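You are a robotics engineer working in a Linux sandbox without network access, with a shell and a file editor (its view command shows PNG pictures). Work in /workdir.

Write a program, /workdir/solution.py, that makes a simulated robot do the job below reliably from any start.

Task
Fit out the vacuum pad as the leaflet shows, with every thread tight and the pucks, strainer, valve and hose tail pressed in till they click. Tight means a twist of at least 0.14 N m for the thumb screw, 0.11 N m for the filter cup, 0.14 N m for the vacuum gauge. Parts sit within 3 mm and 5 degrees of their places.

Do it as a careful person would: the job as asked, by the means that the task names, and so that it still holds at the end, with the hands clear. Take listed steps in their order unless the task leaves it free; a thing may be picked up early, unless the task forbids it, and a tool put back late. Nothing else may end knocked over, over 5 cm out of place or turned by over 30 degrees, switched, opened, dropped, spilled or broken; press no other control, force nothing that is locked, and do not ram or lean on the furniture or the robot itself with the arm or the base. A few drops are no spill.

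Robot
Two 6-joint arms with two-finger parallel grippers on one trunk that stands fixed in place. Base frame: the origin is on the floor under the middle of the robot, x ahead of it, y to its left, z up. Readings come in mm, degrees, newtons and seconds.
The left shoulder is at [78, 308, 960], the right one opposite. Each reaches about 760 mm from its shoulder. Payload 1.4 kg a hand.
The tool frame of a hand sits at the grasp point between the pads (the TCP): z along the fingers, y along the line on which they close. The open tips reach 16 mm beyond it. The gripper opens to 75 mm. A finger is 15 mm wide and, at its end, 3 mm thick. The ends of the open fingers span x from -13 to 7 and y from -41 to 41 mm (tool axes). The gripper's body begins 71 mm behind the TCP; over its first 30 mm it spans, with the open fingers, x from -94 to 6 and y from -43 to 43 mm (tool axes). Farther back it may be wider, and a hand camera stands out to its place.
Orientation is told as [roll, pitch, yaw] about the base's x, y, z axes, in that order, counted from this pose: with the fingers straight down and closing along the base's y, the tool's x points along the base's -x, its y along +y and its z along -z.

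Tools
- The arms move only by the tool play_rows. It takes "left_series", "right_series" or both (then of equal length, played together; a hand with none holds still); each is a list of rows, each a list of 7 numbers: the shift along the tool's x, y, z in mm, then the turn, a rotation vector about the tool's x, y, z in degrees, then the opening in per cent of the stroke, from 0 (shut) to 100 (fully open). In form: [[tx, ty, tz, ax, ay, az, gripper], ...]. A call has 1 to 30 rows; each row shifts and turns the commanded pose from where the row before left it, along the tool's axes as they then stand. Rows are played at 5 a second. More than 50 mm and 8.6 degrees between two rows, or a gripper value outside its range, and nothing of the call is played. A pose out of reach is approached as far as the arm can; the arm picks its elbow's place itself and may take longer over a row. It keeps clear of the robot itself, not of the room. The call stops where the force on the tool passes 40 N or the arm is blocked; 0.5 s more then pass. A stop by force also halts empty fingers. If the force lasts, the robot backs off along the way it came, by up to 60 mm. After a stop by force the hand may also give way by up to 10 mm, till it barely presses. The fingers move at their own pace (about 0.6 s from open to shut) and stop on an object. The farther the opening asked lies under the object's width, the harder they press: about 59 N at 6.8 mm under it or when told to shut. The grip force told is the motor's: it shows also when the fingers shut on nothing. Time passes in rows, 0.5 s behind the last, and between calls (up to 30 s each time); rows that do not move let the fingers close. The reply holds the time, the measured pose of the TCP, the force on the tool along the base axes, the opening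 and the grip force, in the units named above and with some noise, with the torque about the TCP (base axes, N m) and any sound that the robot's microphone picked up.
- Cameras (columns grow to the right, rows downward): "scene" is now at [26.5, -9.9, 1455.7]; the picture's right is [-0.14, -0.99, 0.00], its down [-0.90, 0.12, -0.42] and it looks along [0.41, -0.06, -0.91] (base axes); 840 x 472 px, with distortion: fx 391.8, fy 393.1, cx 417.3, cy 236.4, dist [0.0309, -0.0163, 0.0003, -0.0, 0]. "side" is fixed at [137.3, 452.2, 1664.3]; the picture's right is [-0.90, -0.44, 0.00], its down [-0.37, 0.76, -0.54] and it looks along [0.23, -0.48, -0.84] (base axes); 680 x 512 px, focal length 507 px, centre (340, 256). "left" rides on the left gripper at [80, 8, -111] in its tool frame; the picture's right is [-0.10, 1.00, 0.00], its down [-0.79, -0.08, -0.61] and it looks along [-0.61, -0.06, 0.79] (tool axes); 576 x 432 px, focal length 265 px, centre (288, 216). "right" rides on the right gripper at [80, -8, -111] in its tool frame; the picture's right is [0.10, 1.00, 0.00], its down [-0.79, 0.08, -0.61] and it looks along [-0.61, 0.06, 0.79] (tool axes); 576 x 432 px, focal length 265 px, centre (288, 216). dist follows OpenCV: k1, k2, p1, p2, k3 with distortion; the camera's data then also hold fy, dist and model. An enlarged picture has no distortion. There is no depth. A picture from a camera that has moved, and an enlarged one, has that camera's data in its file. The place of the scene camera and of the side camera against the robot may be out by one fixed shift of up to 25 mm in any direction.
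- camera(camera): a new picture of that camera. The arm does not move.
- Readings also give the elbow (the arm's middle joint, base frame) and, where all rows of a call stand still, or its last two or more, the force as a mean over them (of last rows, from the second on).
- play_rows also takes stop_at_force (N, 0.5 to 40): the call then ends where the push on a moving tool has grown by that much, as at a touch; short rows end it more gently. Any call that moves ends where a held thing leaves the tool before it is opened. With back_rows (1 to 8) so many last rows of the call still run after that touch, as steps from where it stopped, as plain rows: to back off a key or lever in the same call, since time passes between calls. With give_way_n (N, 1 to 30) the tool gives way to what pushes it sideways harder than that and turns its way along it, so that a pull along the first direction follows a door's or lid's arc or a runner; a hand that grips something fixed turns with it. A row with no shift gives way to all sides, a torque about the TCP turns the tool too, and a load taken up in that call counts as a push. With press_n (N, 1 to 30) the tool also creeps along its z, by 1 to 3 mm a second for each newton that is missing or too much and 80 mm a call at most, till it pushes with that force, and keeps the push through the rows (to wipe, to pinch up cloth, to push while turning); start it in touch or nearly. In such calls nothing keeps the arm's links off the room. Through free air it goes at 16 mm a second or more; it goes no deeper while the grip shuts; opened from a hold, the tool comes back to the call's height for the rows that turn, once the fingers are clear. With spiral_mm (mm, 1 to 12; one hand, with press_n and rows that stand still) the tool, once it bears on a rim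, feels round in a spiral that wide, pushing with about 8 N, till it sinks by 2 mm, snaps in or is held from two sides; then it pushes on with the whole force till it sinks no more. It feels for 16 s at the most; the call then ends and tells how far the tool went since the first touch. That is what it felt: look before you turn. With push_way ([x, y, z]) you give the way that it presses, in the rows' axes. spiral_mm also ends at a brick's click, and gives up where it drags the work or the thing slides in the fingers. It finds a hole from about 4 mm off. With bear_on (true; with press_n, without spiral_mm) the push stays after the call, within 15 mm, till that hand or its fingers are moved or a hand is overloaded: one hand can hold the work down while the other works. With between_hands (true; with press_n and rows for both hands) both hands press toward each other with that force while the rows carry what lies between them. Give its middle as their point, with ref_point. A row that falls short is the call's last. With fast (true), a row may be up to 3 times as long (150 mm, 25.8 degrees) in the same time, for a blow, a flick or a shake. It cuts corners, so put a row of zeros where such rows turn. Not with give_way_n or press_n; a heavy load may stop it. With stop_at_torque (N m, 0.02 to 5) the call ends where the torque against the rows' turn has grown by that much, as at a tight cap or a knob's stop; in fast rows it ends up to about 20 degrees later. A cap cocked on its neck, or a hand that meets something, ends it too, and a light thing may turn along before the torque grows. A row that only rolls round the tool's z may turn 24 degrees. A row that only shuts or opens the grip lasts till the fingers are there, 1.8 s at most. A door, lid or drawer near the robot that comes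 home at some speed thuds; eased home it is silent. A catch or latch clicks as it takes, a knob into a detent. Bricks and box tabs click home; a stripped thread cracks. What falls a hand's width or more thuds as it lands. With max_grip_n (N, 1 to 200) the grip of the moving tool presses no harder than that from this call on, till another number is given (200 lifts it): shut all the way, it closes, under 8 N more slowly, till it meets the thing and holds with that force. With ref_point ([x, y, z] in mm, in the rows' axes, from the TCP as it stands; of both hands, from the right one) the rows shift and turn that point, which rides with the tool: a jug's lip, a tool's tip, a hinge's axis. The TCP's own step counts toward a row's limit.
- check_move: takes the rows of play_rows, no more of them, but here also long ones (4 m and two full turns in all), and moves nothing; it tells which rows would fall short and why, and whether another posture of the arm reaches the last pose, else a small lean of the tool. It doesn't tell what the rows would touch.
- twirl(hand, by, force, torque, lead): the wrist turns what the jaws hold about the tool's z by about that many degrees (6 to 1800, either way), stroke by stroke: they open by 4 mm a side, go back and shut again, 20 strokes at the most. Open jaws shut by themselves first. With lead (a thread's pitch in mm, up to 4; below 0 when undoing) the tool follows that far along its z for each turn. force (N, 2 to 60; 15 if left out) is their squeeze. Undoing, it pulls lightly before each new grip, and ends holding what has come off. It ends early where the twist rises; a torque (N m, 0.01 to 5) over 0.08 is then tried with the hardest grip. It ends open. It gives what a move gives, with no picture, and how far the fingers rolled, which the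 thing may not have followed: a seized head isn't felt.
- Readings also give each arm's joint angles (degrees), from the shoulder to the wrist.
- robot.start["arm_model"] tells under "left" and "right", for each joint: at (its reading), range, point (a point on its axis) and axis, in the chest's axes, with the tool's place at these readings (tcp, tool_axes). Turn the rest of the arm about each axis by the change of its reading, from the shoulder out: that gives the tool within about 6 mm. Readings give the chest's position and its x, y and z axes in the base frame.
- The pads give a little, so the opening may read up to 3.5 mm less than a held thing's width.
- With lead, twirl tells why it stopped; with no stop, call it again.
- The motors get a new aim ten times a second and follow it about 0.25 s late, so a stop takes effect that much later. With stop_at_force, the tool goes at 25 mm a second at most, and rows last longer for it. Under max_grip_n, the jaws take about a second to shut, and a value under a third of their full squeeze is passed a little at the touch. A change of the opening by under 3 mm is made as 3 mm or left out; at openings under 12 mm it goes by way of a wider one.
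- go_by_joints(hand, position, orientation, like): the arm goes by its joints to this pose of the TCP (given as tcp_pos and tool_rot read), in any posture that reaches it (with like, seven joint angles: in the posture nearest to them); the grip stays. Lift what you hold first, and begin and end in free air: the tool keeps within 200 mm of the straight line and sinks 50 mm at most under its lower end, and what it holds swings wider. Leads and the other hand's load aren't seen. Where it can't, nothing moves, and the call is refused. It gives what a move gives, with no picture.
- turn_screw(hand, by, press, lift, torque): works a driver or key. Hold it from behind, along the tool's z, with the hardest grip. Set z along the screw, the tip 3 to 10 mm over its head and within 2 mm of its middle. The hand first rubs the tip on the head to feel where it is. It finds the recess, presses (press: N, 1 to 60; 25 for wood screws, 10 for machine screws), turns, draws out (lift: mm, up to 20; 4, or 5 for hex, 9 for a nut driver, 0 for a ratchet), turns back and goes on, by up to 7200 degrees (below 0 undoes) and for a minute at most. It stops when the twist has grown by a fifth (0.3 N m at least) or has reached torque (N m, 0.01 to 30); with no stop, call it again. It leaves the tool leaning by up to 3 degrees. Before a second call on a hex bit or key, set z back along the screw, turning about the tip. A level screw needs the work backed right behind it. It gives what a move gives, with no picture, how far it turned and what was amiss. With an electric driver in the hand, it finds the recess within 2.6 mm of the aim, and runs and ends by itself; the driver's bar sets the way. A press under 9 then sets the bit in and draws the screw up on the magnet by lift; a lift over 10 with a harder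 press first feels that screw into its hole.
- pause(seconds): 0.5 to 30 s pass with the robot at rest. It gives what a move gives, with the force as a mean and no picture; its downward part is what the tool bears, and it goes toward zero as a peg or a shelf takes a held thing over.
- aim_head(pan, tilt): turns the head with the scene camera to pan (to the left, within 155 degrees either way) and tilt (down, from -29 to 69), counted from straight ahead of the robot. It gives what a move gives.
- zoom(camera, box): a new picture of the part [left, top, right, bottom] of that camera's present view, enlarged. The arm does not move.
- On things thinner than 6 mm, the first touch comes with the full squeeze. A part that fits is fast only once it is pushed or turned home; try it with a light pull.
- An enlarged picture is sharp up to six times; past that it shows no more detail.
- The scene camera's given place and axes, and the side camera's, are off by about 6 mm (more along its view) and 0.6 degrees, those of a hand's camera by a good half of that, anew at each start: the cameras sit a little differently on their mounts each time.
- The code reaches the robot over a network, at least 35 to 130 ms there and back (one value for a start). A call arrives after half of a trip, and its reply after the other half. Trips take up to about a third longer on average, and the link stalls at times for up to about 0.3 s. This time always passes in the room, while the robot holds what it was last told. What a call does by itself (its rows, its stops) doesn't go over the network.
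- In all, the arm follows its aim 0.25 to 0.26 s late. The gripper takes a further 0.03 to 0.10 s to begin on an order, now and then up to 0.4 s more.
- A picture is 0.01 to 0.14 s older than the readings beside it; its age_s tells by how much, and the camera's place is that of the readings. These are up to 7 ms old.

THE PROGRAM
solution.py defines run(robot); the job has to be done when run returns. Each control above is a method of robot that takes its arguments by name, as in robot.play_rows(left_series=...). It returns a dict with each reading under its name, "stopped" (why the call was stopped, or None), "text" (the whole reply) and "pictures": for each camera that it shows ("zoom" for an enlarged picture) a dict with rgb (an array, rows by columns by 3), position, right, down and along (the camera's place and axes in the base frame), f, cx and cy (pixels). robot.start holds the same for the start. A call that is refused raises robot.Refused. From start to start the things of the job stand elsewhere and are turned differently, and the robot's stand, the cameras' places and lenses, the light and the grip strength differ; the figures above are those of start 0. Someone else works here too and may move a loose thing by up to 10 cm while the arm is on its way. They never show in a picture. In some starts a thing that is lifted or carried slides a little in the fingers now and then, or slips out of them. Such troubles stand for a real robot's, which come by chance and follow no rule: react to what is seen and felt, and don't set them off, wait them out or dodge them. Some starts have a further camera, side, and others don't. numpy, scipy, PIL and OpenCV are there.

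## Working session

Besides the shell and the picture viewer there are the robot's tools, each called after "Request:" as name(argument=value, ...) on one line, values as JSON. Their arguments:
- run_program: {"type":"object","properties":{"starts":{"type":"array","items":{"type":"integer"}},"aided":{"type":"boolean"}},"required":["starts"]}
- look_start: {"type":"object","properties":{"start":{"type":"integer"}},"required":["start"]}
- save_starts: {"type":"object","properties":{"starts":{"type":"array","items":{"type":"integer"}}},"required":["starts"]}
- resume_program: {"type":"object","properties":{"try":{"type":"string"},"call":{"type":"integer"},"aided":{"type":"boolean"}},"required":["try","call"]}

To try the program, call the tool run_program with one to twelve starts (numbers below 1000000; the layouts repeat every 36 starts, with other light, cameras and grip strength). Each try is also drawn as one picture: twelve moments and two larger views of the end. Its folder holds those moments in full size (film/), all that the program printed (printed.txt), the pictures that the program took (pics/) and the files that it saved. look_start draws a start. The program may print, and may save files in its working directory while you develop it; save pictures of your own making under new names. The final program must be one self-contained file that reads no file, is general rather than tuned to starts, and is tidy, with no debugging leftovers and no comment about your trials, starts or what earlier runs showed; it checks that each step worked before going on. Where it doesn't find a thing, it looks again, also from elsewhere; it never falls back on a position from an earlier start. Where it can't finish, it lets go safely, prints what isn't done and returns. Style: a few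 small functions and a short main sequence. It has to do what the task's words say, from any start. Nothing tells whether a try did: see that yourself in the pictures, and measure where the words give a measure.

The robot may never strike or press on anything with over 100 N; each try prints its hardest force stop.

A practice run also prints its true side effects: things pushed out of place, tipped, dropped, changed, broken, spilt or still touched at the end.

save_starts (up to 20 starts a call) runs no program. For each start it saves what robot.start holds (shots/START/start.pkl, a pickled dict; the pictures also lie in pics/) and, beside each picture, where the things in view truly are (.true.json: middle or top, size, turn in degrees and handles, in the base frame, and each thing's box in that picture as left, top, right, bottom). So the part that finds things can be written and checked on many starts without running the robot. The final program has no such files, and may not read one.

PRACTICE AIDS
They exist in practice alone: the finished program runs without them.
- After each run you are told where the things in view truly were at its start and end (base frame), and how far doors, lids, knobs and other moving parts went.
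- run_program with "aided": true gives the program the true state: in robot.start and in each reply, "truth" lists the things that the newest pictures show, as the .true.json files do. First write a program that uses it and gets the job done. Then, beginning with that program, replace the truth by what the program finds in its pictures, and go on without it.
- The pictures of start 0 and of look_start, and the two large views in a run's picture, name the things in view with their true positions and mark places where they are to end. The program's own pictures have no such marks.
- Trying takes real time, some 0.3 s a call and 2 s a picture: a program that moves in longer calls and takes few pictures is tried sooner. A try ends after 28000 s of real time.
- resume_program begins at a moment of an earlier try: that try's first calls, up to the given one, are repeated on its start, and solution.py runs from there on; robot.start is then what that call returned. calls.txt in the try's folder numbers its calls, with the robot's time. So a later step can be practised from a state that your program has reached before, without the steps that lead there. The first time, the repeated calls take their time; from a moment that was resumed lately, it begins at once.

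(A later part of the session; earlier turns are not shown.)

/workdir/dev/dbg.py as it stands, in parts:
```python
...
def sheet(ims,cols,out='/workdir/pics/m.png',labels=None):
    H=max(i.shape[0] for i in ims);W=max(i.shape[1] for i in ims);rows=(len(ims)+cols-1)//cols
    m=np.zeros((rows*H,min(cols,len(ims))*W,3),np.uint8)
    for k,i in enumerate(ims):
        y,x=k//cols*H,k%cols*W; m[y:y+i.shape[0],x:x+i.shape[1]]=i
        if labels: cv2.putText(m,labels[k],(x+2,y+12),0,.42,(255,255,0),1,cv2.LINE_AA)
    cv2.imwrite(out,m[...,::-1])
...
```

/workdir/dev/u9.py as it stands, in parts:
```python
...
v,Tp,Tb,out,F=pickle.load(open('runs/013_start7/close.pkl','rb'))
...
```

```bash
cd /workdir; cat src/c_vision.py src/d_survey.py
```

```text
# ---------------------------------------------------------------- fitting shapes to pictures

class View:
    """An undistorted picture with the pose and the lens of its camera."""

    def __init__(self, rgb, C, focal, centre, white=np.ones(3)):
        self.rgb, self.C, self.focal, self.centre, self.white = rgb, C, focal, centre, white
        self.eye, self.size = C[:3, 3], np.array(rgb.shape[1::-1])

    def project(self, points):
        local = (points - self.eye) @ self.C[:3, :3]
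        return local[..., :2] / np.maximum(local[..., 2:], 1) * self.focal + self.centre

    def ray(self, pixels):
        flat = (pixels - self.centre) / self.focal
        return np.concatenate([flat, np.ones_like(flat[..., :1])], -1) @ self.C[:3, :3].T

    def on_level(self, pixels, z):
        ray = self.ray(pixels)
        return self.eye + ray * (z - self.eye[2]) / np.minimum(ray[..., 2:], -1e-3)

    def scale(self, point):
        """Pixels per millimetre at a point."""
        return self.focal / max((point - self.eye) @ self.C[:3, 2], 1)

    def inside(self, pixels, rim=2):
        return ((pixels >= rim) & (pixels <= self.size - 1 - rim)).all(-1)

    def sample(self, pixels, image=None):
        grid = pixels.reshape(len(pixels), -1, 2).astype(np.float32)
        image = self.rgb if image is None else image
        values = cv2.remap(image, grid, None, cv2.INTER_LINEAR, borderMode=cv2.BORDER_REPLICATE)
        return values.reshape(pixels.shape[:-1] + image.shape[2:])

    def edges(self, thing, others=()):
        """The visible edge samples of a thing: indices, points, pixels and outward normals in the picture."""
        index = thing.outline(self.eye, others)
        points, axes = carry(thing.T, thing.shape.points[index]), thing.T[:3, :3].T
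        pixels = self.project(points)
        along = self.project(points + 0.1 * thing.shape.tangent[index] @ axes) - pixels
        outward = self.project(points + 0.1 * thing.shape.outward[index] @ axes) - pixels
        normals = unit(along[:, ::-1] * [1, -1])
        normals *= np.where((normals * outward).sum(1) < 0, -1, 1)[:, None]
        weights = thing.shape.length[index] * norm(along, axis=1) / (0.1 * self.scale(thing.middle()))
        return index, points, pixels, normals, weights


def view_of(picture, C=None):
    if C is None:
        axes = np.column_stack([picture["right"], picture["down"], picture["along"]])
        C = pose(picture["position"], Rotation.from_matrix(axes).as_matrix())
    rgb = cv2.GaussianBlur(picture["rgb"].astype(np.float32), (0, 0), 0.7)
    return View(rgb, C, picture["f"], np.array([picture["cx"], picture["cy"]]) - 0.5)


def nearest_edges(view, pixels, normals, reach):
    """Along each normal, the offset in pixels and the strength of the likeliest edge."""
    pitch = max(0.5, reach / 12)
    offsets = np.arange(-np.ceil(reach / pitch) - 3, np.ceil(reach / pitch) + 3.5) * pitch
    line, across = pixels[:, None] + normals[:, None] * offsets[:, None], normals[:, None, ::-1] * [1, -1]
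    profile = np.mean([view.sample(line + k * max(1, pitch) * across) for k in (-2, -1, 0, 1, 2)], 0)
    strength = norm(np.diff(np.log(profile + 25), axis=1), axis=2) / min(pitch, 1)
    slope = norm(np.diff((profile / 255) ** 2.2, axis=1), axis=2)
    offsets = (offsets[1:] + offsets[:-1]) / 2
    peak = (slope >= np.roll(slope, 1, 1)) & (slope >= np.roll(slope, -1, 1)) & (abs(offsets) <= reach)
    score = peak * np.sqrt(strength) * np.exp(-(offsets / reach) ** 2)
    rows, best = np.arange(len(pixels)), np.clip(score.argmax(1), 1, len(offsets) - 2)
    before, top, after = (slope[rows, best + k] for k in (-1, 0, 1))
    fine = np.clip(0.5 * (before - after) / np.minimum(before - 2 * top + after, -1e-9), -1, 1)
    return offsets[best] + fine * pitch, strength[rows, best] * (score[rows, best] > 0)


def edge_equations(view, thing, others, reach):
    """Rows (d pixel / d step of the thing about its middle), offsets and weights of its edges; reach in mm."""
    _, points, pixels, normals, lengths = view.edges(thing, others)
    seen = view.inside(pixels)
    points, pixels, normals, lengths = points[seen], pixels[seen], normals[seen], lengths[seen]
    if not len(points):
        return np.zeros((0, 6)), np.zeros(0), np.zeros(0), np.zeros(0)
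    scale = view.scale(thing.middle())
    offsets, strength = nearest_edges(view, pixels, normals, max(1.5, reach * scale))
    shift = np.stack([((view.project(points + 0.01 * e) - pixels) * normals).sum(1) * 100 for e in (X, Y, Z)], 1)
    rows = np.hstack([shift, np.radians(np.cross(points - thing.middle(), shift))])
    return rows / scale, offsets / scale, np.clip(strength / 0.08, 0, 1) ** 2, lengths


def fit(thing, views, others=(), spread=(10, 10), reaches=(2.5, 1.5, 1, 0.6, 0.4)):
    """Pull the thing's pose onto the edges in the views; spread says how far (mm, degrees) it may be out.

    Returns the share of its outline that lies on edges, and the information matrix of the pose."""
    prior, total = np.diag(1 / np.repeat(spread, 6 // len(spread)) ** 2.0), np.zeros(6)
    for reach in reaches:
        parts = [edge_equations(view, thing, others, reach) for view in views]
        rows, offsets, clear, lengths = (np.concatenate(column) for column in zip(*parts))
        change = np.zeros(6)
        for _ in range(6):
            agree = 1 / (1 + ((offsets - rows @ change) / (reach / 3)) ** 2)
            weighted = rows.T * (clear * agree ** 2 * lengths / (reach / 2) ** 2 / 5)
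            information = weighted @ rows
            change = np.linalg.solve(information + prior, weighted @ offsets - prior @ total)
        total += change
        thing.T = pose(change[:3]) @ about(thing.middle(), turn(change[3:])) @ thing.T
    return (np.sqrt(clear) * (agree > 0.3)) @ lengths / max(lengths.sum(), 1), information


def tones(view, rgb=None):
    """Log brightness, warmth and greenness against the view's white; woods have next to no greenness."""
    logs = np.log(((view.rgb if rgb is None else rgb) + 6) / (view.white + 6)).astype(np.float32)
    return logs @ np.float32([[1 / 3, 1, -1], [1 / 3, 0, 1.62], [1 / 3, -1, -0.62]])


COLOURS = {  # ranges of brightness, warmth and greenness
    "metal": [(-0.6, 0.5), (-0.06, 0.08), (-0.04, 0.04)], "steel": [(-0.9, 0.5), (-0.1, 0.25), (-0.05, 0.06)],
    "wood": [(-1.4, -0.2), (0.45, 0.72), (-0.08, 0.05)], "pine": [(-1.0, 0.1), (0.3, 0.5), (-0.01, 0.14)],
    "beech": [(-1.4, -0.1), (0.74, 1.05), (-0.08, 0.08)], "bronze": [(-1.9, -0.3), (1.08, 2), (-0.15, 0.1)],
    "brass": [(-1.8, 0.2), (0.6, 2), (0.2, 0.9)], "cream": [(-0.5, 0.5), (0.1, 0.26), (0.06, 0.14)],
    "black": [(-3.5, -1.3), (-0.15, 0.4), (-0.08, 0.08)], "dark": [(-3.5, -1.0), (-0.2, 0.3), (-0.1, 0.1)],
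    "blue": [(-2.2, 0), (-2.5, -0.65), (0.1, 1.2)], "red": [(-2.2, 0), (0.5, 2.5), (-2.5, -0.5)],
    "clear": [(-1.2, -0.25), (0, 0.5), (0.1, 0.22)], "paper": [(-0.45, 0.5), (-0.05, 0.15), (-0.04, 0.06)],
}


def likeness(tone, material):
    """From 0 to 1, how much the tones look like the material."""
    low, high = np.array(COLOURS[material], np.float32).T
    return np.exp(-(tone - tone.clip(low, high)) ** 2 @ np.float32([0.2, 0.06, 0.02]) ** -2)


def patch(view, point, half, pitch):
    """A square view aimed at the point, half mm to each side and with pitch mm to a pixel."""
    size, distance = 2 * int(half / pitch) + 1, norm(point - view.eye)
    C = about(view.eye, swing(view.C[:3, 2], point - view.eye)) @ view.C
    small = View(np.zeros((size, size, 3)), C, distance / pitch, np.full(2, size // 2), view.white)
    pixels = view.project(small.eye + distance * small.ray(np.mgrid[:size, :size].T))
    spots = 0.3 * pitch * view.scale(point) * np.array([[1, 1], [1, -1], [-1, 1], [-1, -1]])
    small.rgb = np.mean([view.sample(pixels + spot) for spot in spots], 0)
    return small, view.inside(pixels)


class Matcher:
    """Scores poses of a shape near a point by the edges and colours that a view shows along its outline."""

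    def __init__(self, view, shape, point, radius):
        pitch = max(shape.radius / 150, radius / 40, 0.5)
        self.view, valid = patch(view, point, 1.3 * shape.radius + radius + 15, pitch)
        self.span, self.materials = int(radius / pitch), sorted(set(shape.material))
        logs = cv2.GaussianBlur(np.log(self.view.rgb + 25), (0, 0), 0.7)
        slope_u, slope_v = cv2.Sobel(logs, -1, 1, 0) / 8, cv2.Sobel(logs, -1, 0, 1) / 8
        steep, square = np.sqrt((slope_u ** 2 + slope_v ** 2).sum(2)) + 1e-6, np.ones((3, 3))
        crest = (steep / cv2.dilate(steep, square)) ** 4 * (1 - np.exp(-(steep / 0.03) ** 2))
        alike = [likeness(tones(self.view), material) for material in self.materials]
        self.answers = np.zeros((len(alike), 16) + valid.shape, np.float32)
        for k, way in enumerate(turn(Z, np.arange(16) * 22.5)[:, :2, 0].astype(np.float32)):
            edge = crest * (((way[0] * slope_u + way[1] * slope_v) ** 2).sum(2) / steep ** 2) ** 3
            edge = cv2.GaussianBlur(cv2.dilate(edge, square), (0, 0), 0.8)
            for m, colour in enumerate(alike):
                within = np.roll(colour, np.rint((1 + 1 / pitch) * way[::-1]).astype(int), (0, 1))
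                self.answers[m, k] = np.where(valid, (0.2 + 0.8 * within) * (0.25 + 0.75 * edge) - 0.45, 0)

    def slide(self, thing, others, span):
        """Shift the thing to its best place across the view; sets its score and, from 0 to 1, its quality."""
        index, _, pixels, normals, weights = self.view.edges(thing, others)
        windows = np.lib.stride_tricks.sliding_window_view(self.answers, (2 * span + 1,) * 2, (2, 3))
        u, v = np.clip(np.rint(pixels).astype(int) - span, 0, windows.shape[2] - 1).T
        way = np.rint(np.arctan2(normals[:, 1], normals[:, 0]) / np.pi * 8).astype(int) % 16
        material = np.searchsorted(self.materials, thing.shape.material[index])
        scores = np.tensordot(weights.astype(np.float32), windows[material, way, v, u], 1)
        middle, eye = thing.middle(), self.view.eye
        ray = self.view.ray(self.view.project(middle) + np.unravel_index(scores.argmax(), scores.shape)[::-1] - span)
        steep = unit(ray)[2] < -0.5
        thing.T = pose(eye + ray * ((middle - eye)[2] / ray[2] if steep else norm(middle - eye) / norm(ray)) - middle) @ thing.T
        thing.score, thing.quality = scores.max(), 0.45 + scores.max() / max(weights.sum(), 1)
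        return thing


def locate(view, kind, poses, radius, others=(), spread=(10, 10), keep=3):
    """The thing that fits the view best, starting from the poses shifted by up to radius mm."""
    things = [Thing(kind, T) for T in poses]
    matcher = Matcher(view, things[0].shape, np.mean([thing.middle() for thing in things], 0), radius)
    for span in matcher.span, matcher.span // 4:
        things = sorted((matcher.slide(thing, others, span) for thing in things), key=lambda thing: -thing.score)[:4 * keep]
    for thing in things[:keep]:
        fit(thing, [view], others, spread)
        matcher.slide(thing, others, 0)
    return max(things[:keep], key=lambda thing: thing.score)


def scatter(thing, view, angles, depth, count):
    """Poses around the thing's own: turned by up to the angles about x, y, z and moved along the line of sight."""
    spread = np.vstack([np.zeros(4), (np.arange(1, count)[:, None] * np.sqrt([2, 3, 5, 7])) % 1 * 2 - 1])
    middle = thing.middle()
    return pose(middle + spread[:, 3:] * depth * unit(middle - view.eye)) @ turn(spread[:, :3] * angles) @ pose(-middle) @ thing.T


def refine(view, thing, others=(), radius=6, angles=(2, 2, 2), depth=3, spread=(5, 5)):
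    """A thing located again near its present pose."""
    return locate(view, thing.kind, scatter(thing, view, angles, depth, 16), radius, others, spread)


# ---------------------------------------------------------------- the table as the head camera sees it

PAD_HEIGHT, BOARD_HEIGHT = 37, 18


def match_pad(view, middle, half, yaws, pitch):
    """Best (score, pose) of a flat pattern of the pad, a bright plate on a warm board, around a point."""
    corner, best = np.array([-118, -195, 0]), (-1, None)
    pattern = np.zeros((264 // pitch, 294 // pitch, 2), np.float32)
    pattern[12 // pitch:252 // pitch, 12 // pitch:282 // pitch] = 0, 0.7
    pattern[24 // pitch:207 // pitch, 120 // pitch:270 // pitch] = 0.8, 0
    grid = np.mgrid[-half:half:pitch, -half:half:pitch, :1].transpose(1, 2, 3, 0)[:, :, 0]
    for yaw in yaws:
        points = carry(pose(middle) @ turn(Z, yaw), grid)
        tone = tones(view, view.sample(view.project(points)))
        scores = cv2.matchTemplate(tone[..., :2].copy(), pattern, cv2.TM_CCOEFF_NORMED)
        if scores.max() > best[0]:
            best = scores.max(), pose(points[np.unravel_index(scores.argmax(), scores.shape)]) @ turn(Z, yaw) @ pose(-corner)
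    return best


def spot_pad(view, height=775):
    """A rough pose of the pad anywhere in the view, or None."""
    _, T = match_pad(view, view.on_level(view.centre, height), 600, range(0, 360, 8), 6)
    yaws = rotvec(T)[2] + np.arange(-6, 7, 1.5)
    score, T = max((match_pad(view, T[:3, 3] + rise * Z, 280, yaws, 3) for rise in (-20, 0, 20)), key=lambda found: found[0])
    return T if score > 0.6 else None


def plate_white(view, T):
    """The colour of the bare plate, which serves as white."""
    rgb = view.sample(view.project(carry(T, np.mgrid[-60:61:6, -48:49:6, :1].reshape(3, -1).T)))
    return np.median(rgb[rgb[:, 2] >= np.percentile(rgb[:, 2], 40)], 0)


def stitch(tiles, overview, focal):
    """One large view from enlarged pictures of a camera, evened out to the overview's exposure."""
    corners = np.vstack([(np.array([[0, 0], tile.size - 1]) - tile.centre) / tile.focal for tile in tiles]) * focal
    low, size = np.floor(corners.min(0)), np.ceil(np.ptp(corners, axis=0)).astype(int)
    total, count = np.zeros((size[1], size[0], 3), np.float32), np.full((size[1], size[0], 1), 1e-6, np.float32)
    for tile in tiles:
        probe = np.mgrid[20:tile.size[0] - 20:8, 20:tile.size[1] - 20:8].T.reshape(-1, 2)
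        gain = np.median((overview.sample(overview.project(tile.eye + 500 * tile.ray(probe))) + 1) / (tile.sample(probe) + 1), 0)
        warp = np.column_stack([np.eye(2) * focal / tile.focal, -low - tile.centre * focal / tile.focal])
        weight = np.outer(*(np.minimum(np.arange(n), np.arange(n)[::-1]).clip(0, 20) ** 2 for n in tile.size[::-1]))
        layer = cv2.warpAffine(np.dstack([tile.rgb * gain * weight[..., None], weight]).astype(np.float32), warp, tuple(size))
        total += layer[..., :3]
        count += layer[..., 3:]
    return View(total / count, overview.C, focal, -low, overview.white)


# kind: how many there are, the material that gives it away and the size (mm) of that material's patch
STOCK = {"manifold": (1, "brass", 14), "fence": (1, "beech", 30), "long strip": (2, "black", 10),
         "gauge": (1, "black", 14), "short strip": (2, "black", 10), "screw": (2, "black", 12), "puck": (4, "blue", 10),
         "valve": (1, "red", 8), "strainer": (1, "bronze", 10), "hose tail": (1, "brass", 8),
         "cartridge": (1, "cream", 9), "cup": (1, "clear", 20)}


def attitudes(kind):
    """The ways in which a kind of thing may lie, as rotations."""
    def product(yaws, *tilts):
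        return (turn(Z, yaws)[:, None] @ np.array(tilts)).reshape(-1, 4, 4)

    if kind == "manifold":
        return product(np.arange(0, 360, 5), np.eye(4), turn(Y, 13), turn(Y, -13), turn(X, 15), turn(X, -15))
    if kind == "fence":
        return product(np.arange(0, 180, 4), np.eye(4), turn(X, 90), turn(X, -90), turn(X, 180))
    if "strip" in kind:
        return product(np.arange(0, 180, 3), *turn(Y, [0, 12, -12, 27, -27]))
    return np.vstack([turn(Y, [0, 180]), product(np.arange(0, 360, 15), *turn(Y, [52, 76, 90, 106])),
                      product(np.arange(0, 360, 30), *turn(Y, [25, 130, 155]))])


def cover(view, things, grow):
    """A mask of the pixels that the things cover, grown by some millimetres."""
    mask = np.zeros(view.rgb.shape[:2], np.uint8)
    for thing in things:
        for _, corners in thing.shape.pieces:
            line = cv2.convexHull(np.rint(view.project(carry(thing.T, corners))).astype(np.int32))
            cv2.fillConvexPoly(mask, line, 1)
            cv2.polylines(mask, [line], True, 1, int(2 * grow * view.scale(thing.middle())) + 1)
    return mask > 0


def peaks(image, size, least):
    """Pixels at which the blurred image peaks, the highest first and at least size apart."""
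    small = cv2.GaussianBlur(cv2.resize(image, None, fx=0.25, fy=0.25, interpolation=cv2.INTER_AREA), (0, 0), size / 12)
    while small.max() > least:
        row, column = np.unravel_index(small.argmax(), small.shape)
        yield np.array([column, row]) * 4 + 1.5
        cv2.circle(small, (int(column), int(row)), int(size / 2), 0, -1)


FLAT = (10, 10, 0.3, 0.05, 0.05, 3)  # how far a thing that stands flat on the table may be out


def find_fixture(view, kind, place, others):
    """A board or the leaflet near the place where it belongs."""
    poses = (pose(place + np.outer([-60, 0, 60], X))[:, None] @ turn(Z, np.arange(-6, 7, 2))).reshape(-1, 4, 4)
    rough = locate(view, kind, poses, 70, others, FLAT)
    return refine(view, rough, others, 10, (0, 0, 1.5), 0, FLAT)


def find_part(view, kind, known, free, level):
    """The best candidate for a part in the free region of the view; level gives the ground's height at a point."""
    _, material, size = STOCK[kind]
    rows, columns = (np.flatnonzero(free.any(k)) for k in (1, 0))
    clue = likeness(tones(view), material) * free
    shape, best = SHAPES[kind], None
    for pixel in itertools.islice(peaks(clue, size * view.scale(known[0].middle()), 0.15), 5):
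        point = view.on_level(pixel, level(view.on_level(pixel, known[0].T[2, 3] - 15)) + 10)
        anchor = shape.middle if kind != "manifold" else np.array([-25, 0, 30])
        radius = 12 if shape.radius < 40 or kind == "manifold" else 0.8 * shape.radius
        near = [thing for thing in known if norm(thing.middle() - point) < thing.shape.radius + shape.radius]
        thing = locate(view, kind, pose(point) @ attitudes(kind) @ pose(-anchor), radius, near[3:])
        best = thing if best is None or thing.score > best.score else best
        if best.quality > 0.8:
            break
    return best
```

```bash
cd /workdir; cat src/e_arm.py dev/ex.py dev/dbg.py; cat solution.py
```

```text
# ---------------------------------------------------------------- the arms

ERROR_SIZES = np.array([3, 3, 3, 3, 3, 5] + [8, 8, 8, 0.8, 0.8, 0.8] + [3, 3, 4, 0.4, 0.4, 0.4] + [0.6] * 4)


class Link:
    """The robot, with its latest readings."""

    def __init__(self, robot):
        self.robot, self.reply = robot, robot.start

    def call(self, control, **arguments):
        reply = getattr(self.robot, control)(**arguments)
        if "left_tcp_pos" in reply:
            self.reply = reply
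        return reply

    def zoom(self, camera, middle, width, size):
        """An enlarged picture about a pixel, kept within a picture of that size."""
        extent = np.minimum(np.rint(width * size / size[0]), size)
        corner = np.rint(np.clip(middle - extent / 2, 0, size - extent))
        return self.call("zoom", camera=camera, box=[int(k) for k in (*corner, *(corner + extent))])["pictures"]["zoom"]


class Hand:
    """One arm, with a model of how its true pose differs from its readings."""

    def __init__(self, link, name):
        self.link, self.name, self.side = link, name, SIDES[name]
        self.errors, self.sightings = np.zeros(len(ERROR_SIZES)), []
        self.white, self.opening = np.full(3, 200.0), 75.0
        self.lens = view_of(link.robot.start["pictures"][name])
        s = self.side
        axes = np.array([[0.0973 * s, -0.7875, -0.6086], [0.9952, 0.0768 * s, 0.0597 * s], [0, -0.6116, 0.7912]])
        self.mount = pose([80.5, -8 * s, -111], Rotation.from_matrix(axes).as_matrix())

    def reading(self, what):
        return self.link.reply[f"{self.name}_{what}"]

    def read_pose(self):
        axes = Rotation.from_euler("xyz", self.reading("tool_rot"), degrees=True).as_matrix()
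        return pose(self.reading("tcp_pos"), axes @ DOWN)

    def truly(self, read, errors=None):
        """The true tool pose for a pose as read: joint offsets, sag under gravity and a displaced base."""
        errors = self.errors if errors is None else errors
        q = inverse(self.side, read)[0]
        upper, fore, hand = np.moveaxis(np.sin(np.radians(np.cumsum(q[..., 1:4], -1))), -1, 0)
        zero, (a, b, c, d) = 0 * upper, errors[18:]
        sag = np.stack([zero, a * (upper + 0.6 * fore), b * fore, c * hand, d * np.cos(np.radians(q[..., 4])), zero], -1)
        base = about([430, 0, 780], step(errors[6:12]))
        return base @ forward(self.side, q + errors[:6] + sag) @ inv(forward(self.side, q)) @ read

    def as_read(self, true):
        read = true
        for _ in range(4):
            read = read @ inv(self.truly(read)) @ true
        return read

    def pose(self):
        return self.truly(self.read_pose())

    def camera_mount(self, errors=None):
        return self.mount @ step((self.errors if errors is None else errors)[12:18])

    def learn(self, read, seen):
        """Refit the error model with one more true camera pose."""
        self.sightings.append((read, seen))
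        reads, cameras = (np.array(column) for column in zip(*self.sightings))

        def misfit(x):
            errors = x * ERROR_SIZES
            apart = gap(self.truly(reads, errors) @ self.camera_mount(errors), cameras)
            return np.concatenate([(apart / [0.6, 0.6, 0.5, 0.12, 0.12, 0.12]).ravel(), x])

        self.errors = least_squares(misfit, self.errors / ERROR_SIZES, loss="soft_l1", f_scale=2, max_nfev=15).x * ERROR_SIZES


    def joints(self):
        return np.delete(self.reading("joint angles"), 2)

    def fingers(self):
        return gripper(self.pose(), self.reading("grip_width"))[:2]

    def look(self, point=None, half=0):
        """A view from the hand's camera, enlarged to half mm around the point if one is given."""
        C = self.pose() @ self.camera_mount()
        if point is None:
            picture = self.link.call("camera", camera=self.name)["pictures"][self.name]
        else:
            whole = View(self.lens.rgb, C, self.lens.focal, self.lens.centre)
            width = max(2 * half * whole.scale(point) * 1.4, whole.size[0] / 6)
            picture = self.link.zoom(self.name, whole.project(point), width, whole.size)
        view = view_of(picture, C)
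        view.white = self.white
        return view

    def play(self, reads, **options):
        """Move on by the steps between these poses as read; the first stands for the present pose."""
        rows = [[*map(float, row), min(100, self.opening / 0.75)] for row in gap(reads[:-1], reads[1:])]
        for start in range(0, len(rows), 30):
            reply = self.link.call("play_rows", **{f"{self.name}_series": rows[start:start + 30]}, **options)
            if reply["stopped"]:
                break
        return reply

    def line(self, target, pace=45, rest=0, **options):
        """Go straight to a true pose with at most pace mm to a row, then stand for some rows."""
        here = self.read_pose()
        way = gap(here, self.as_read(target))
        count = int(max(norm(way[:3]) / pace, norm(way[3:]) / 8)) + 1
        shares = np.minimum(np.arange(count + rest + 1) / count, 1)[:, None]
        return self.play(here @ pose(shares * way[:3]) @ turn(shares * way[3:]), **options)

    def arc(self, target, rest=0):
        """Go to a true pose with all joints turning evenly."""
        here, goal = self.read_pose(), self.as_read(target)
        start, end = self.joints(), inverse(self.side, goal)[0]
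        fine = forward(self.side, np.linspace(start, end, 41))
        longest = gap(fine[:-1], fine[1:])
        count = int(40 * max(norm(longest[:, :3], axis=1).max() / 47, norm(longest[:, 3:], axis=1).max() / 8.2)) + 1
        path = forward(self.side, np.linspace(start, end, count + 1))
        return self.play(np.concatenate([[here], path[1:]] + [path[-1:]] * rest))


import sys,time; sys.path.insert(0,'/workdir/dev')
from lib import *
from dbg import *
np.set_printoptions(precision=2,suppress=True,linewidth=200)
def park(h):
    h.link.call('go_by_joints',hand=h.name,position=[150,-480*h.side,1000],orientation=[0,0,0])
def survey(link):
    link.call('aim_head',pan=0,tilt=56)
    raw=view_of(link.call('camera',camera='scene')['pictures']['scene'])
    o=view_of(link.zoom('scene',raw.centre,raw.size[0],raw.size)); T=spot_pad(o)
    mid=carry(T,np.array([14,-48,-37.]))
    u=raw.project(mid+np.array([[x,y,0] for x in (-250,300) for y in (-540,540)])); lo=np.maximum(u.min(0),0);hi=np.minimum(u.max(0),raw.size)
    ext=raw.size*raw.focal/1500; n=np.ceil((hi-lo-8)/(ext-8)).astype(int)
    tiles=[view_of(link.zoom('scene',np.array([x,y]),ext[0],raw.size)) for y in np.linspace(lo[1]+ext[1]/2,hi[1]-ext[1]/2,n[1]) for x in np.linspace(lo[0]+ext[0]/2,hi[0]-ext[0]/2,n[0])]
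    v=stitch(tiles,o,1500); v.white=plate_white(v,T)
    pad=refine(v,Thing('pad',T),radius=14,angles=(.5,.5,2),depth=16,spread=(10,1)); pad=refine(v,pad,radius=4,angles=(.2,.2,.5),depth=4,spread=(10,1))
    L=about(v.eye,swing(pad.T[:3,2],Z)); v=View(v.rgb,L@v.C,v.focal,v.centre,v.white); pad.T=L@pad.T
    o=View(o.rgb,v.C,o.focal,o.centre,v.white)
    print('pad',pad.middle(),pad.quality,n)
    return v,o,pad
BODY=np.vstack([carry(t.T,t.shape.corners) for t in gripper(np.eye(4),75)])
def views(h,point,pad,count,dist=(190,250),tilt=25,low=60):
    rng=np.random.default_rng(0); n=3000
    R=turn(rng.uniform(-1,1,(n,3))*[tilt,tilt,0])@turn(Z,rng.uniform(-180,180,n))@pose(axes=DOWN)
    aim=h.mount[:3,3]+rng.uniform(*dist,(n,1))*(h.mount[:3,:3]@unit(np.array([0,-.3,1])))
    T=pose(point)@R@pose(-aim); q,m=inverse(h.side,T); P=carry(T,BODY)
    ok=(m>6)&(P[...,2].min(1)>pad.T[2,3]+low)&((P[...,0]-(P[...,2]-740)*.55).max(1)<pad.middle()[0]+160)
    T,q=T[ok],q[ok]; pick=[norm(q-h.joints(),axis=1).argmin()]
    for _ in range(count-1): pick.append(np.min([norm((q-q[i])*[2,1,1,1,1.5,.6],axis=1) for i in pick],0).argmax())
    order=[pick.pop(0)]
    while pick: order.append(pick.pop(int(np.argmin([abs(q[i]-q[order[-1]]).max() for i in pick]))))
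    return T[order]
def joints_to(h,T):
    r=h.as_read(T); q=inverse(h.side,r)[0]
    h.link.call('go_by_joints',hand=h.name,position=r[:3,3].tolist(),orientation=Rotation.from_matrix(r[:3,:3]@DOWN).as_euler('xyz',degrees=True).tolist(),like=np.insert(q,2,0).tolist())
    h.link.call('pause',seconds=.5)
def calibrate(h,pad,count=9):
    for n,T in enumerate(views(h,pad.middle()+18*Z,pad,count)):
        joints_to(h,T); v=h.look(); seen=Thing('pad',pad.T); v.white=plate_white(v,pad.T)
        if n<4: seen=locate(v,'pad',scatter(seen,v,6,20,40),40,h.fingers())
        seen=refine(v,seen,h.fingers(),10,2,5,(10,10))
        if seen.quality>.6: h.learn(h.read_pose(),pad.T@inv(seen.T)@v.C); h.white=200*unit(plate_white(v,seen.T))*3**.5
        print(' cal',round(seen.quality,2),seen.middle()-pad.middle(),end=';')
    print('\n',h.errors)
import numpy as np, cv2, pickle
def overlay(view, things, others=(), crop=None, up=1, img=None, col=(255,0,255)):
    im=np.clip(view.rgb if img is None else img,0,255).astype(np.uint8)
    if crop is None: lo=np.zeros(2,int); hi=view.size
    else:
        c=view.project(crop[0]); r=crop[1]*view.scale(crop[0]); lo=np.clip(c-r,0,view.size-2).astype(int); hi=np.clip(c+r,lo+2,view.size).astype(int)
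    im=np.ascontiguousarray(im[lo[1]:hi[1],lo[0]:hi[0]])
    if up>20: up=up/max(im.shape[:2])
    im=cv2.resize(im,None,fx=up,fy=up,interpolation=cv2.INTER_CUBIC)
    for t in things:
        px=view.edges(t,[o for o in others if o is not t])[2]
        for u in (px-lo+.5)*up-.5:
            if 0<=u[0]<im.shape[1]-1 and 0<=u[1]<im.shape[0]-1: im[int(u[1]+.5),int(u[0]+.5)]=col
    return im
def sheet(ims,cols,out='/workdir/pics/m.png',labels=None):
    H=max(i.shape[0] for i in ims);W=max(i.shape[1] for i in ims);rows=(len(ims)+cols-1)//cols
    m=np.zeros((rows*H,min(cols,len(ims))*W,3),np.uint8)
    for k,i in enumerate(ims):
        y,x=k//cols*H,k%cols*W; m[y:y+i.shape[0],x:x+i.shape[1]]=i
        if labels: cv2.putText(m,labels[k],(x+2,y+12),0,.42,(255,255,0),1,cv2.LINE_AA)
    cv2.imwrite(out,m[...,::-1])
class Log:
    def __init__(s,robot,keep=True): s.r=robot;s.log=[];s.start=robot.start;s.Refused=robot.Refused;s.keep=keep;s.n=0
    def __getattr__(s,n):
        def f(**k):
            s.n+=1
            try: r=getattr(s.r,n)(**k)
            except s.r.Refused as e:
                print('refused',n,e); raise
            if s.keep: s.log.append((n,k,r))
            return r
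        return f
    def save(s): pickle.dump((s.start,s.log),open('log.pkl','wb'))
import sys; sys.path.insert(0,'/workdir/dev')
from ex import *
def run(robot):
    R=Log(robot,False); link=Link(R); H={k:Hand(link,k) for k in SIDES}
    for h in H.values(): park(h)
    v,o,pad=survey(link); h=H['right']; calibrate(h,pad)
    z0=pad.T[2,3]-37; m=pad.middle()*[1,1,0]+z0*Z
    B=find_fixture(v,'right board',m-285*Y,[pad])
    P=v.on_level(np.mgrid[:v.size[0],:v.size[1]].T,z0+10); d=P-m
    free=(abs(d[...,0])<190)&(d[...,1]<-135)&(d[...,1]>-520); t=tones(v); out=[]
    pts=[]
    for mat,size,n in (('red',8,1),('brass',14,4),('bronze',10,1),('black',14,3),('cream',9,1),('clear',20,1)):
        for u in itertools.islice(peaks(likeness(t,mat)*free,size*2*1.8,.1),n):
            p=v.on_level(u,z0+25)
            if all(norm(p-q)>25 for _,q in pts): pts.append((mat,p))
    for mat,p in pts:
        try: Ts=views(h,p,pad,3,(165,185),35,30)
        except Exception as e: print('no view',mat,p); continue
        for T in Ts:
            joints_to(h,T); out.append((mat,p,h.look(p,45),h.look(p,110),h.pose()))
    # fine positioning
    T=views(h,pad.middle()+18*Z,pad,1,(200,220),5)[0]; joints_to(h,T)
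    F=[]
    for w in (75,40,20,0):
        h.opening=w; h.line(h.pose(),rest=5); F.append((h.look(carry(h.pose(),np.array([0,0,5.])),45),h.pose(),h.reading('grip_width')))
    for x in out:
        for vv in x[2:4]: vv.rgb=vv.rgb.astype(np.float16)
    pickle.dump((v,pad.T,B.T,out,F),open('close.pkl','wb'))
    print(link.reply['time'],R.n)
```

View /workdir/start0/pics/000_scene.png

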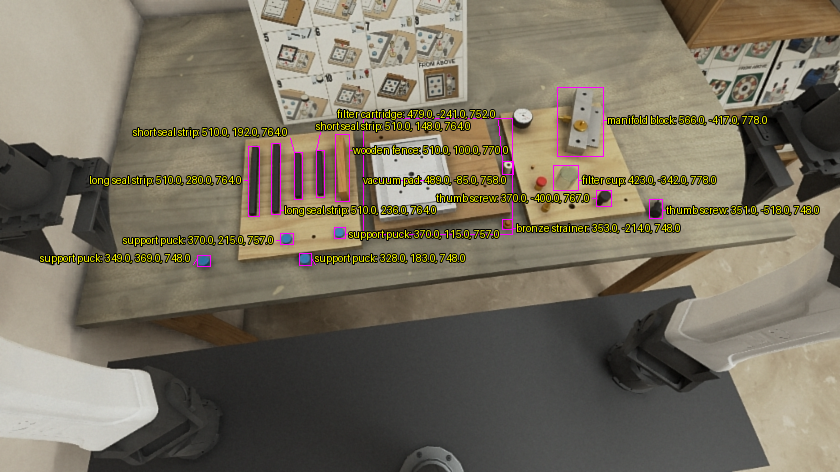

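```bash
cd /workdir; cat dev/u9.py dev/u7.py lst.py; ls pics shots | head -80; ls runs/013_start7 runs/013_start7/pics | head -30
```

```text
import sys,glob; sys.path.insert(0,'/workdir/dev')
from ex import *
v,Tp,Tb,out,F=pickle.load(open('runs/013_start7/close.pkl','rb'))
for o in out:
    for a in o[2:4]: a.rgb=a.rgb.astype(np.float32)
def rect(view,O,ex,ey,xr,yr,k=9,th=None):
    g=np.mgrid[yr[1]:yr[0]:-1/k,xr[0]:xr[1]:1/k]; P=O+g[1][...,None]*ex+g[0][...,None]*ey
    im=np.clip(view.sample(view.project(P))**.8*3.1,0,255).astype(np.uint8).copy()
    for x in range(xr[0],xr[1]):
        for y in range(yr[0]+1,yr[1]+1):
            if x%2==0 and y%2==0:
                c=(int((x-xr[0])*k),int((yr[1]-y)*k)); cv2.circle(im,c,1 if x%10==0 and y%10==0 else 0,(0,255,255) if x%10==0 or y%10==0 else (0,140,255),-1)
                if x==0 and y==0: cv2.circle(im,c,4,(0,255,0),1)
    if th is not None:
        px=view.edges(th)[2]; r=view.ray(px); n=np.cross(ex,ey); Q=view.eye+r*(((O-view.eye)@n)/(r@n))[:,None]-O
        for x,y in zip((Q@ex-xr[0])*k,(yr[1]-Q@ey)*k): cv2.circle(im,(int(x+.5),int(y+.5)),0,(255,0,255),-1)
    return im
def solve(kind,ids,poses,wide=0):
    V=[out[i][2+wide] for i in ids]
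    th=locate(V[0],kind,poses,25 if not wide else 30,spread=(3,8),keep=6)
    def sc(d):
        t=Thing(kind,pose(d*unit(th.middle()-V[0].eye))@th.T); return fit(t,V,spread=(5,8),reaches=(3,2,1.5,1))[0],t
    th=max((sc(d) for d in range(-16,17,4)),key=lambda x:x[0])[1]
    return th,V
if __name__=='__main__':
  z0=Tp[2,3]-37; ims=[]
  for kind,ids,z in (('valve',(0,1,2),8),('hose tail',(6,8,7),7),('screw',(16,15,17),8)):
    p=v.on_level(v.project(out[ids[0]][1]),z0+z)
    th,V=solve(kind,ids,pose(p)@(turn(Z,np.arange(0,360,10))[:,None]@turn(Y,[78,90,100])).reshape(-1,4,4)@pose(-SHAPES[kind].middle))
    print(kind,th.middle()-[0,0,z0],angle_between(th.T[:3,2],Z))
    for a in V[:2]:
        ax=th.T[:3,2]; ims.append(rect(a,th.T[:3,3],ax,unit(np.cross(ax,a.eye-th.middle())),(-20,42),(-14,14),12,th))
  sheet(ims,2)
import sys,pickle,time; sys.path.insert(0,'/workdir/dev')
from lib import *
from dbg import *
np.set_printoptions(precision=1,suppress=True,linewidth=200)
ims=[];lab=[]
for s in map(int,sys.argv[1:]):
    st,log=pickle.load(open(f'runs/008_start{s}/log.pkl','rb'))
    v,T,truth=pickle.load(open(f'dev/sv{s}.pkl','rb'))
    L=about(v.eye,swing(T[:3,2],Z)); v=View(v.rgb,L@v.C,v.focal,v.centre,v.white); pad=Thing('pad',L@T); z0=pad.T[2,3]-37
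    t0=time.time(); m=pad.middle()*[1,1,0]+z0*Z
    B=[find_fixture(v,k+' board',m-285*SIDES[k]*Y,[pad]) for k in SIDES]
    o=view_of([r for n,k,r in log if n=='camera'][0]['pictures']['scene'],v.C); o.white=v.white
    mid=(B[0].T[:3,3]+B[1].T[:3,3])/2
    lf=find_fixture(o,'leaflet',mid+165*X,[pad])
    print(s,[round(b.quality,2).item() for b in B+[lf]],B[0].T[:3,3]-B[1].T[:3,3],lf.T[:3,3]-mid,rotvec(lf.T),round(time.time()-t0,1))
    known=[pad]+B
    P=v.on_level(np.mgrid[:v.size[0],:v.size[1]].T,z0+10)
    free=(P[...,0]>185)&(abs(P[...,0]-mid[0])<260)&(abs(P[...,1]-mid[1])<540)&(P[...,0]>mid[0]-195)&~cover(v,[lf],8)
    level=lambda p:z0+(18 if any((abs(carry(inv(b.T),p)[:2])<[140,115]).all() for b in B) else 0)
    for kind,(n,_,_) in STOCK.items():
        for i in range(n):
            th=find_part(v,kind,known,free,level)
            if th is None: print('none',kind); ims.append(np.zeros((5,5,3),np.uint8)); lab.append('none'); continue
            known.append(th); free&=~cover(v,[th],3)
            ims.append(overlay(v,[th],crop=(th.middle(),th.shape.radius+4),up=100)); lab.append('%.2f %d %d'%(th.quality,angle_between(th.T[:3,2],Z),th.middle()[2]-z0))
    print(round(time.time()-t0,1))
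sheet(ims,18,labels=lab)
import json,glob,sys,pickle
for s in sorted(int(x.split('/')[1]) for x in glob.glob('shots/*')):
    things={}
    for f in glob.glob(f'shots/{s}/pics/*.true.json'):
        for t in json.load(open(f))['things']:
            things[(t['name'],tuple(t['centre']))]=t
    st=pickle.load(open(f'shots/{s}/start.pkl','rb'))
    print('==',s,list(st['pictures']),st['chest position'],st['left_tcp_pos'],st['right_tcp_pos'],st['head pan, tilt'])
    for k in sorted(things):
        t=things[k]; print('  ',t['name'],t['centre'],t['yaw'],t['tilt'],t['foot_top_z'], t['size'] if s==0 or t['name'] in ('vacuum gauge','hose tail') or 'valve' in t['name'] else '', {k:v for k,v in t.items() if k not in ('name','centre','yaw','tilt','foot_top_z','size','box')} or '')
pics:
leaf0.png
leaf1.png
leaf2.png
m.png
mos0.png
mos1.png
mos2.png
mos3.png
parts0.png
parts1.png
starts0.png
starts1.png

shots:
0
1
10
11
12
13
14
15
16
17
18
19
2
20
21
22
23
3
4
5
6
7
8
9
runs/013_start7:
calls.txt
close.pkl
film
film.png
pics
printed.txt
solution.py

runs/013_start7/pics:
000_left.json
000_left.png
000_right.json
000_right.png
000_scene.json
000_scene.png
000_side.json
000_side.png
004_scene.json
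004_scene.png
005_zoom.json
005_zoom.png
006_zoom.json
006_zoom.png
007_zoom.json
007_zoom.png
008_zoom.json
008_zoom.png
009_zoom.json
009_zoom.png
```

View /workdir/pics/leaf1.png

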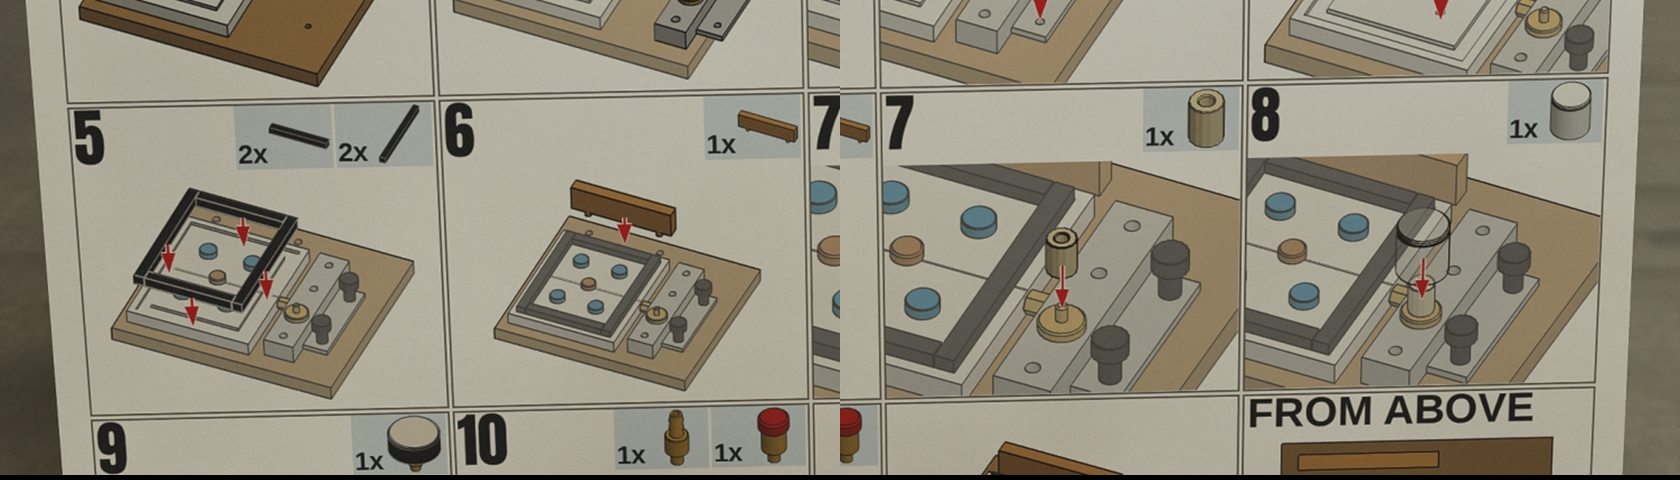

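```bash
cd /workdir; cat > dev/v1.py <<'E'
import sys; sys.path.insert(0,'/workdir/dev')
from u9 import *
ims=[np.clip(out[i][3].rgb,0,255).astype(np.uint8) for i in (3,4,5,9,10,11)]
sheet(ims,3)
print([i.shape for i in ims])
E
OMP_NUM_THREADS=1 python3 dev/v1.py
```

```text
[(432, 576, 3), (432, 576, 3), (432, 576, 3), (432, 576, 3), (432, 576, 3), (432, 576, 3)]
```

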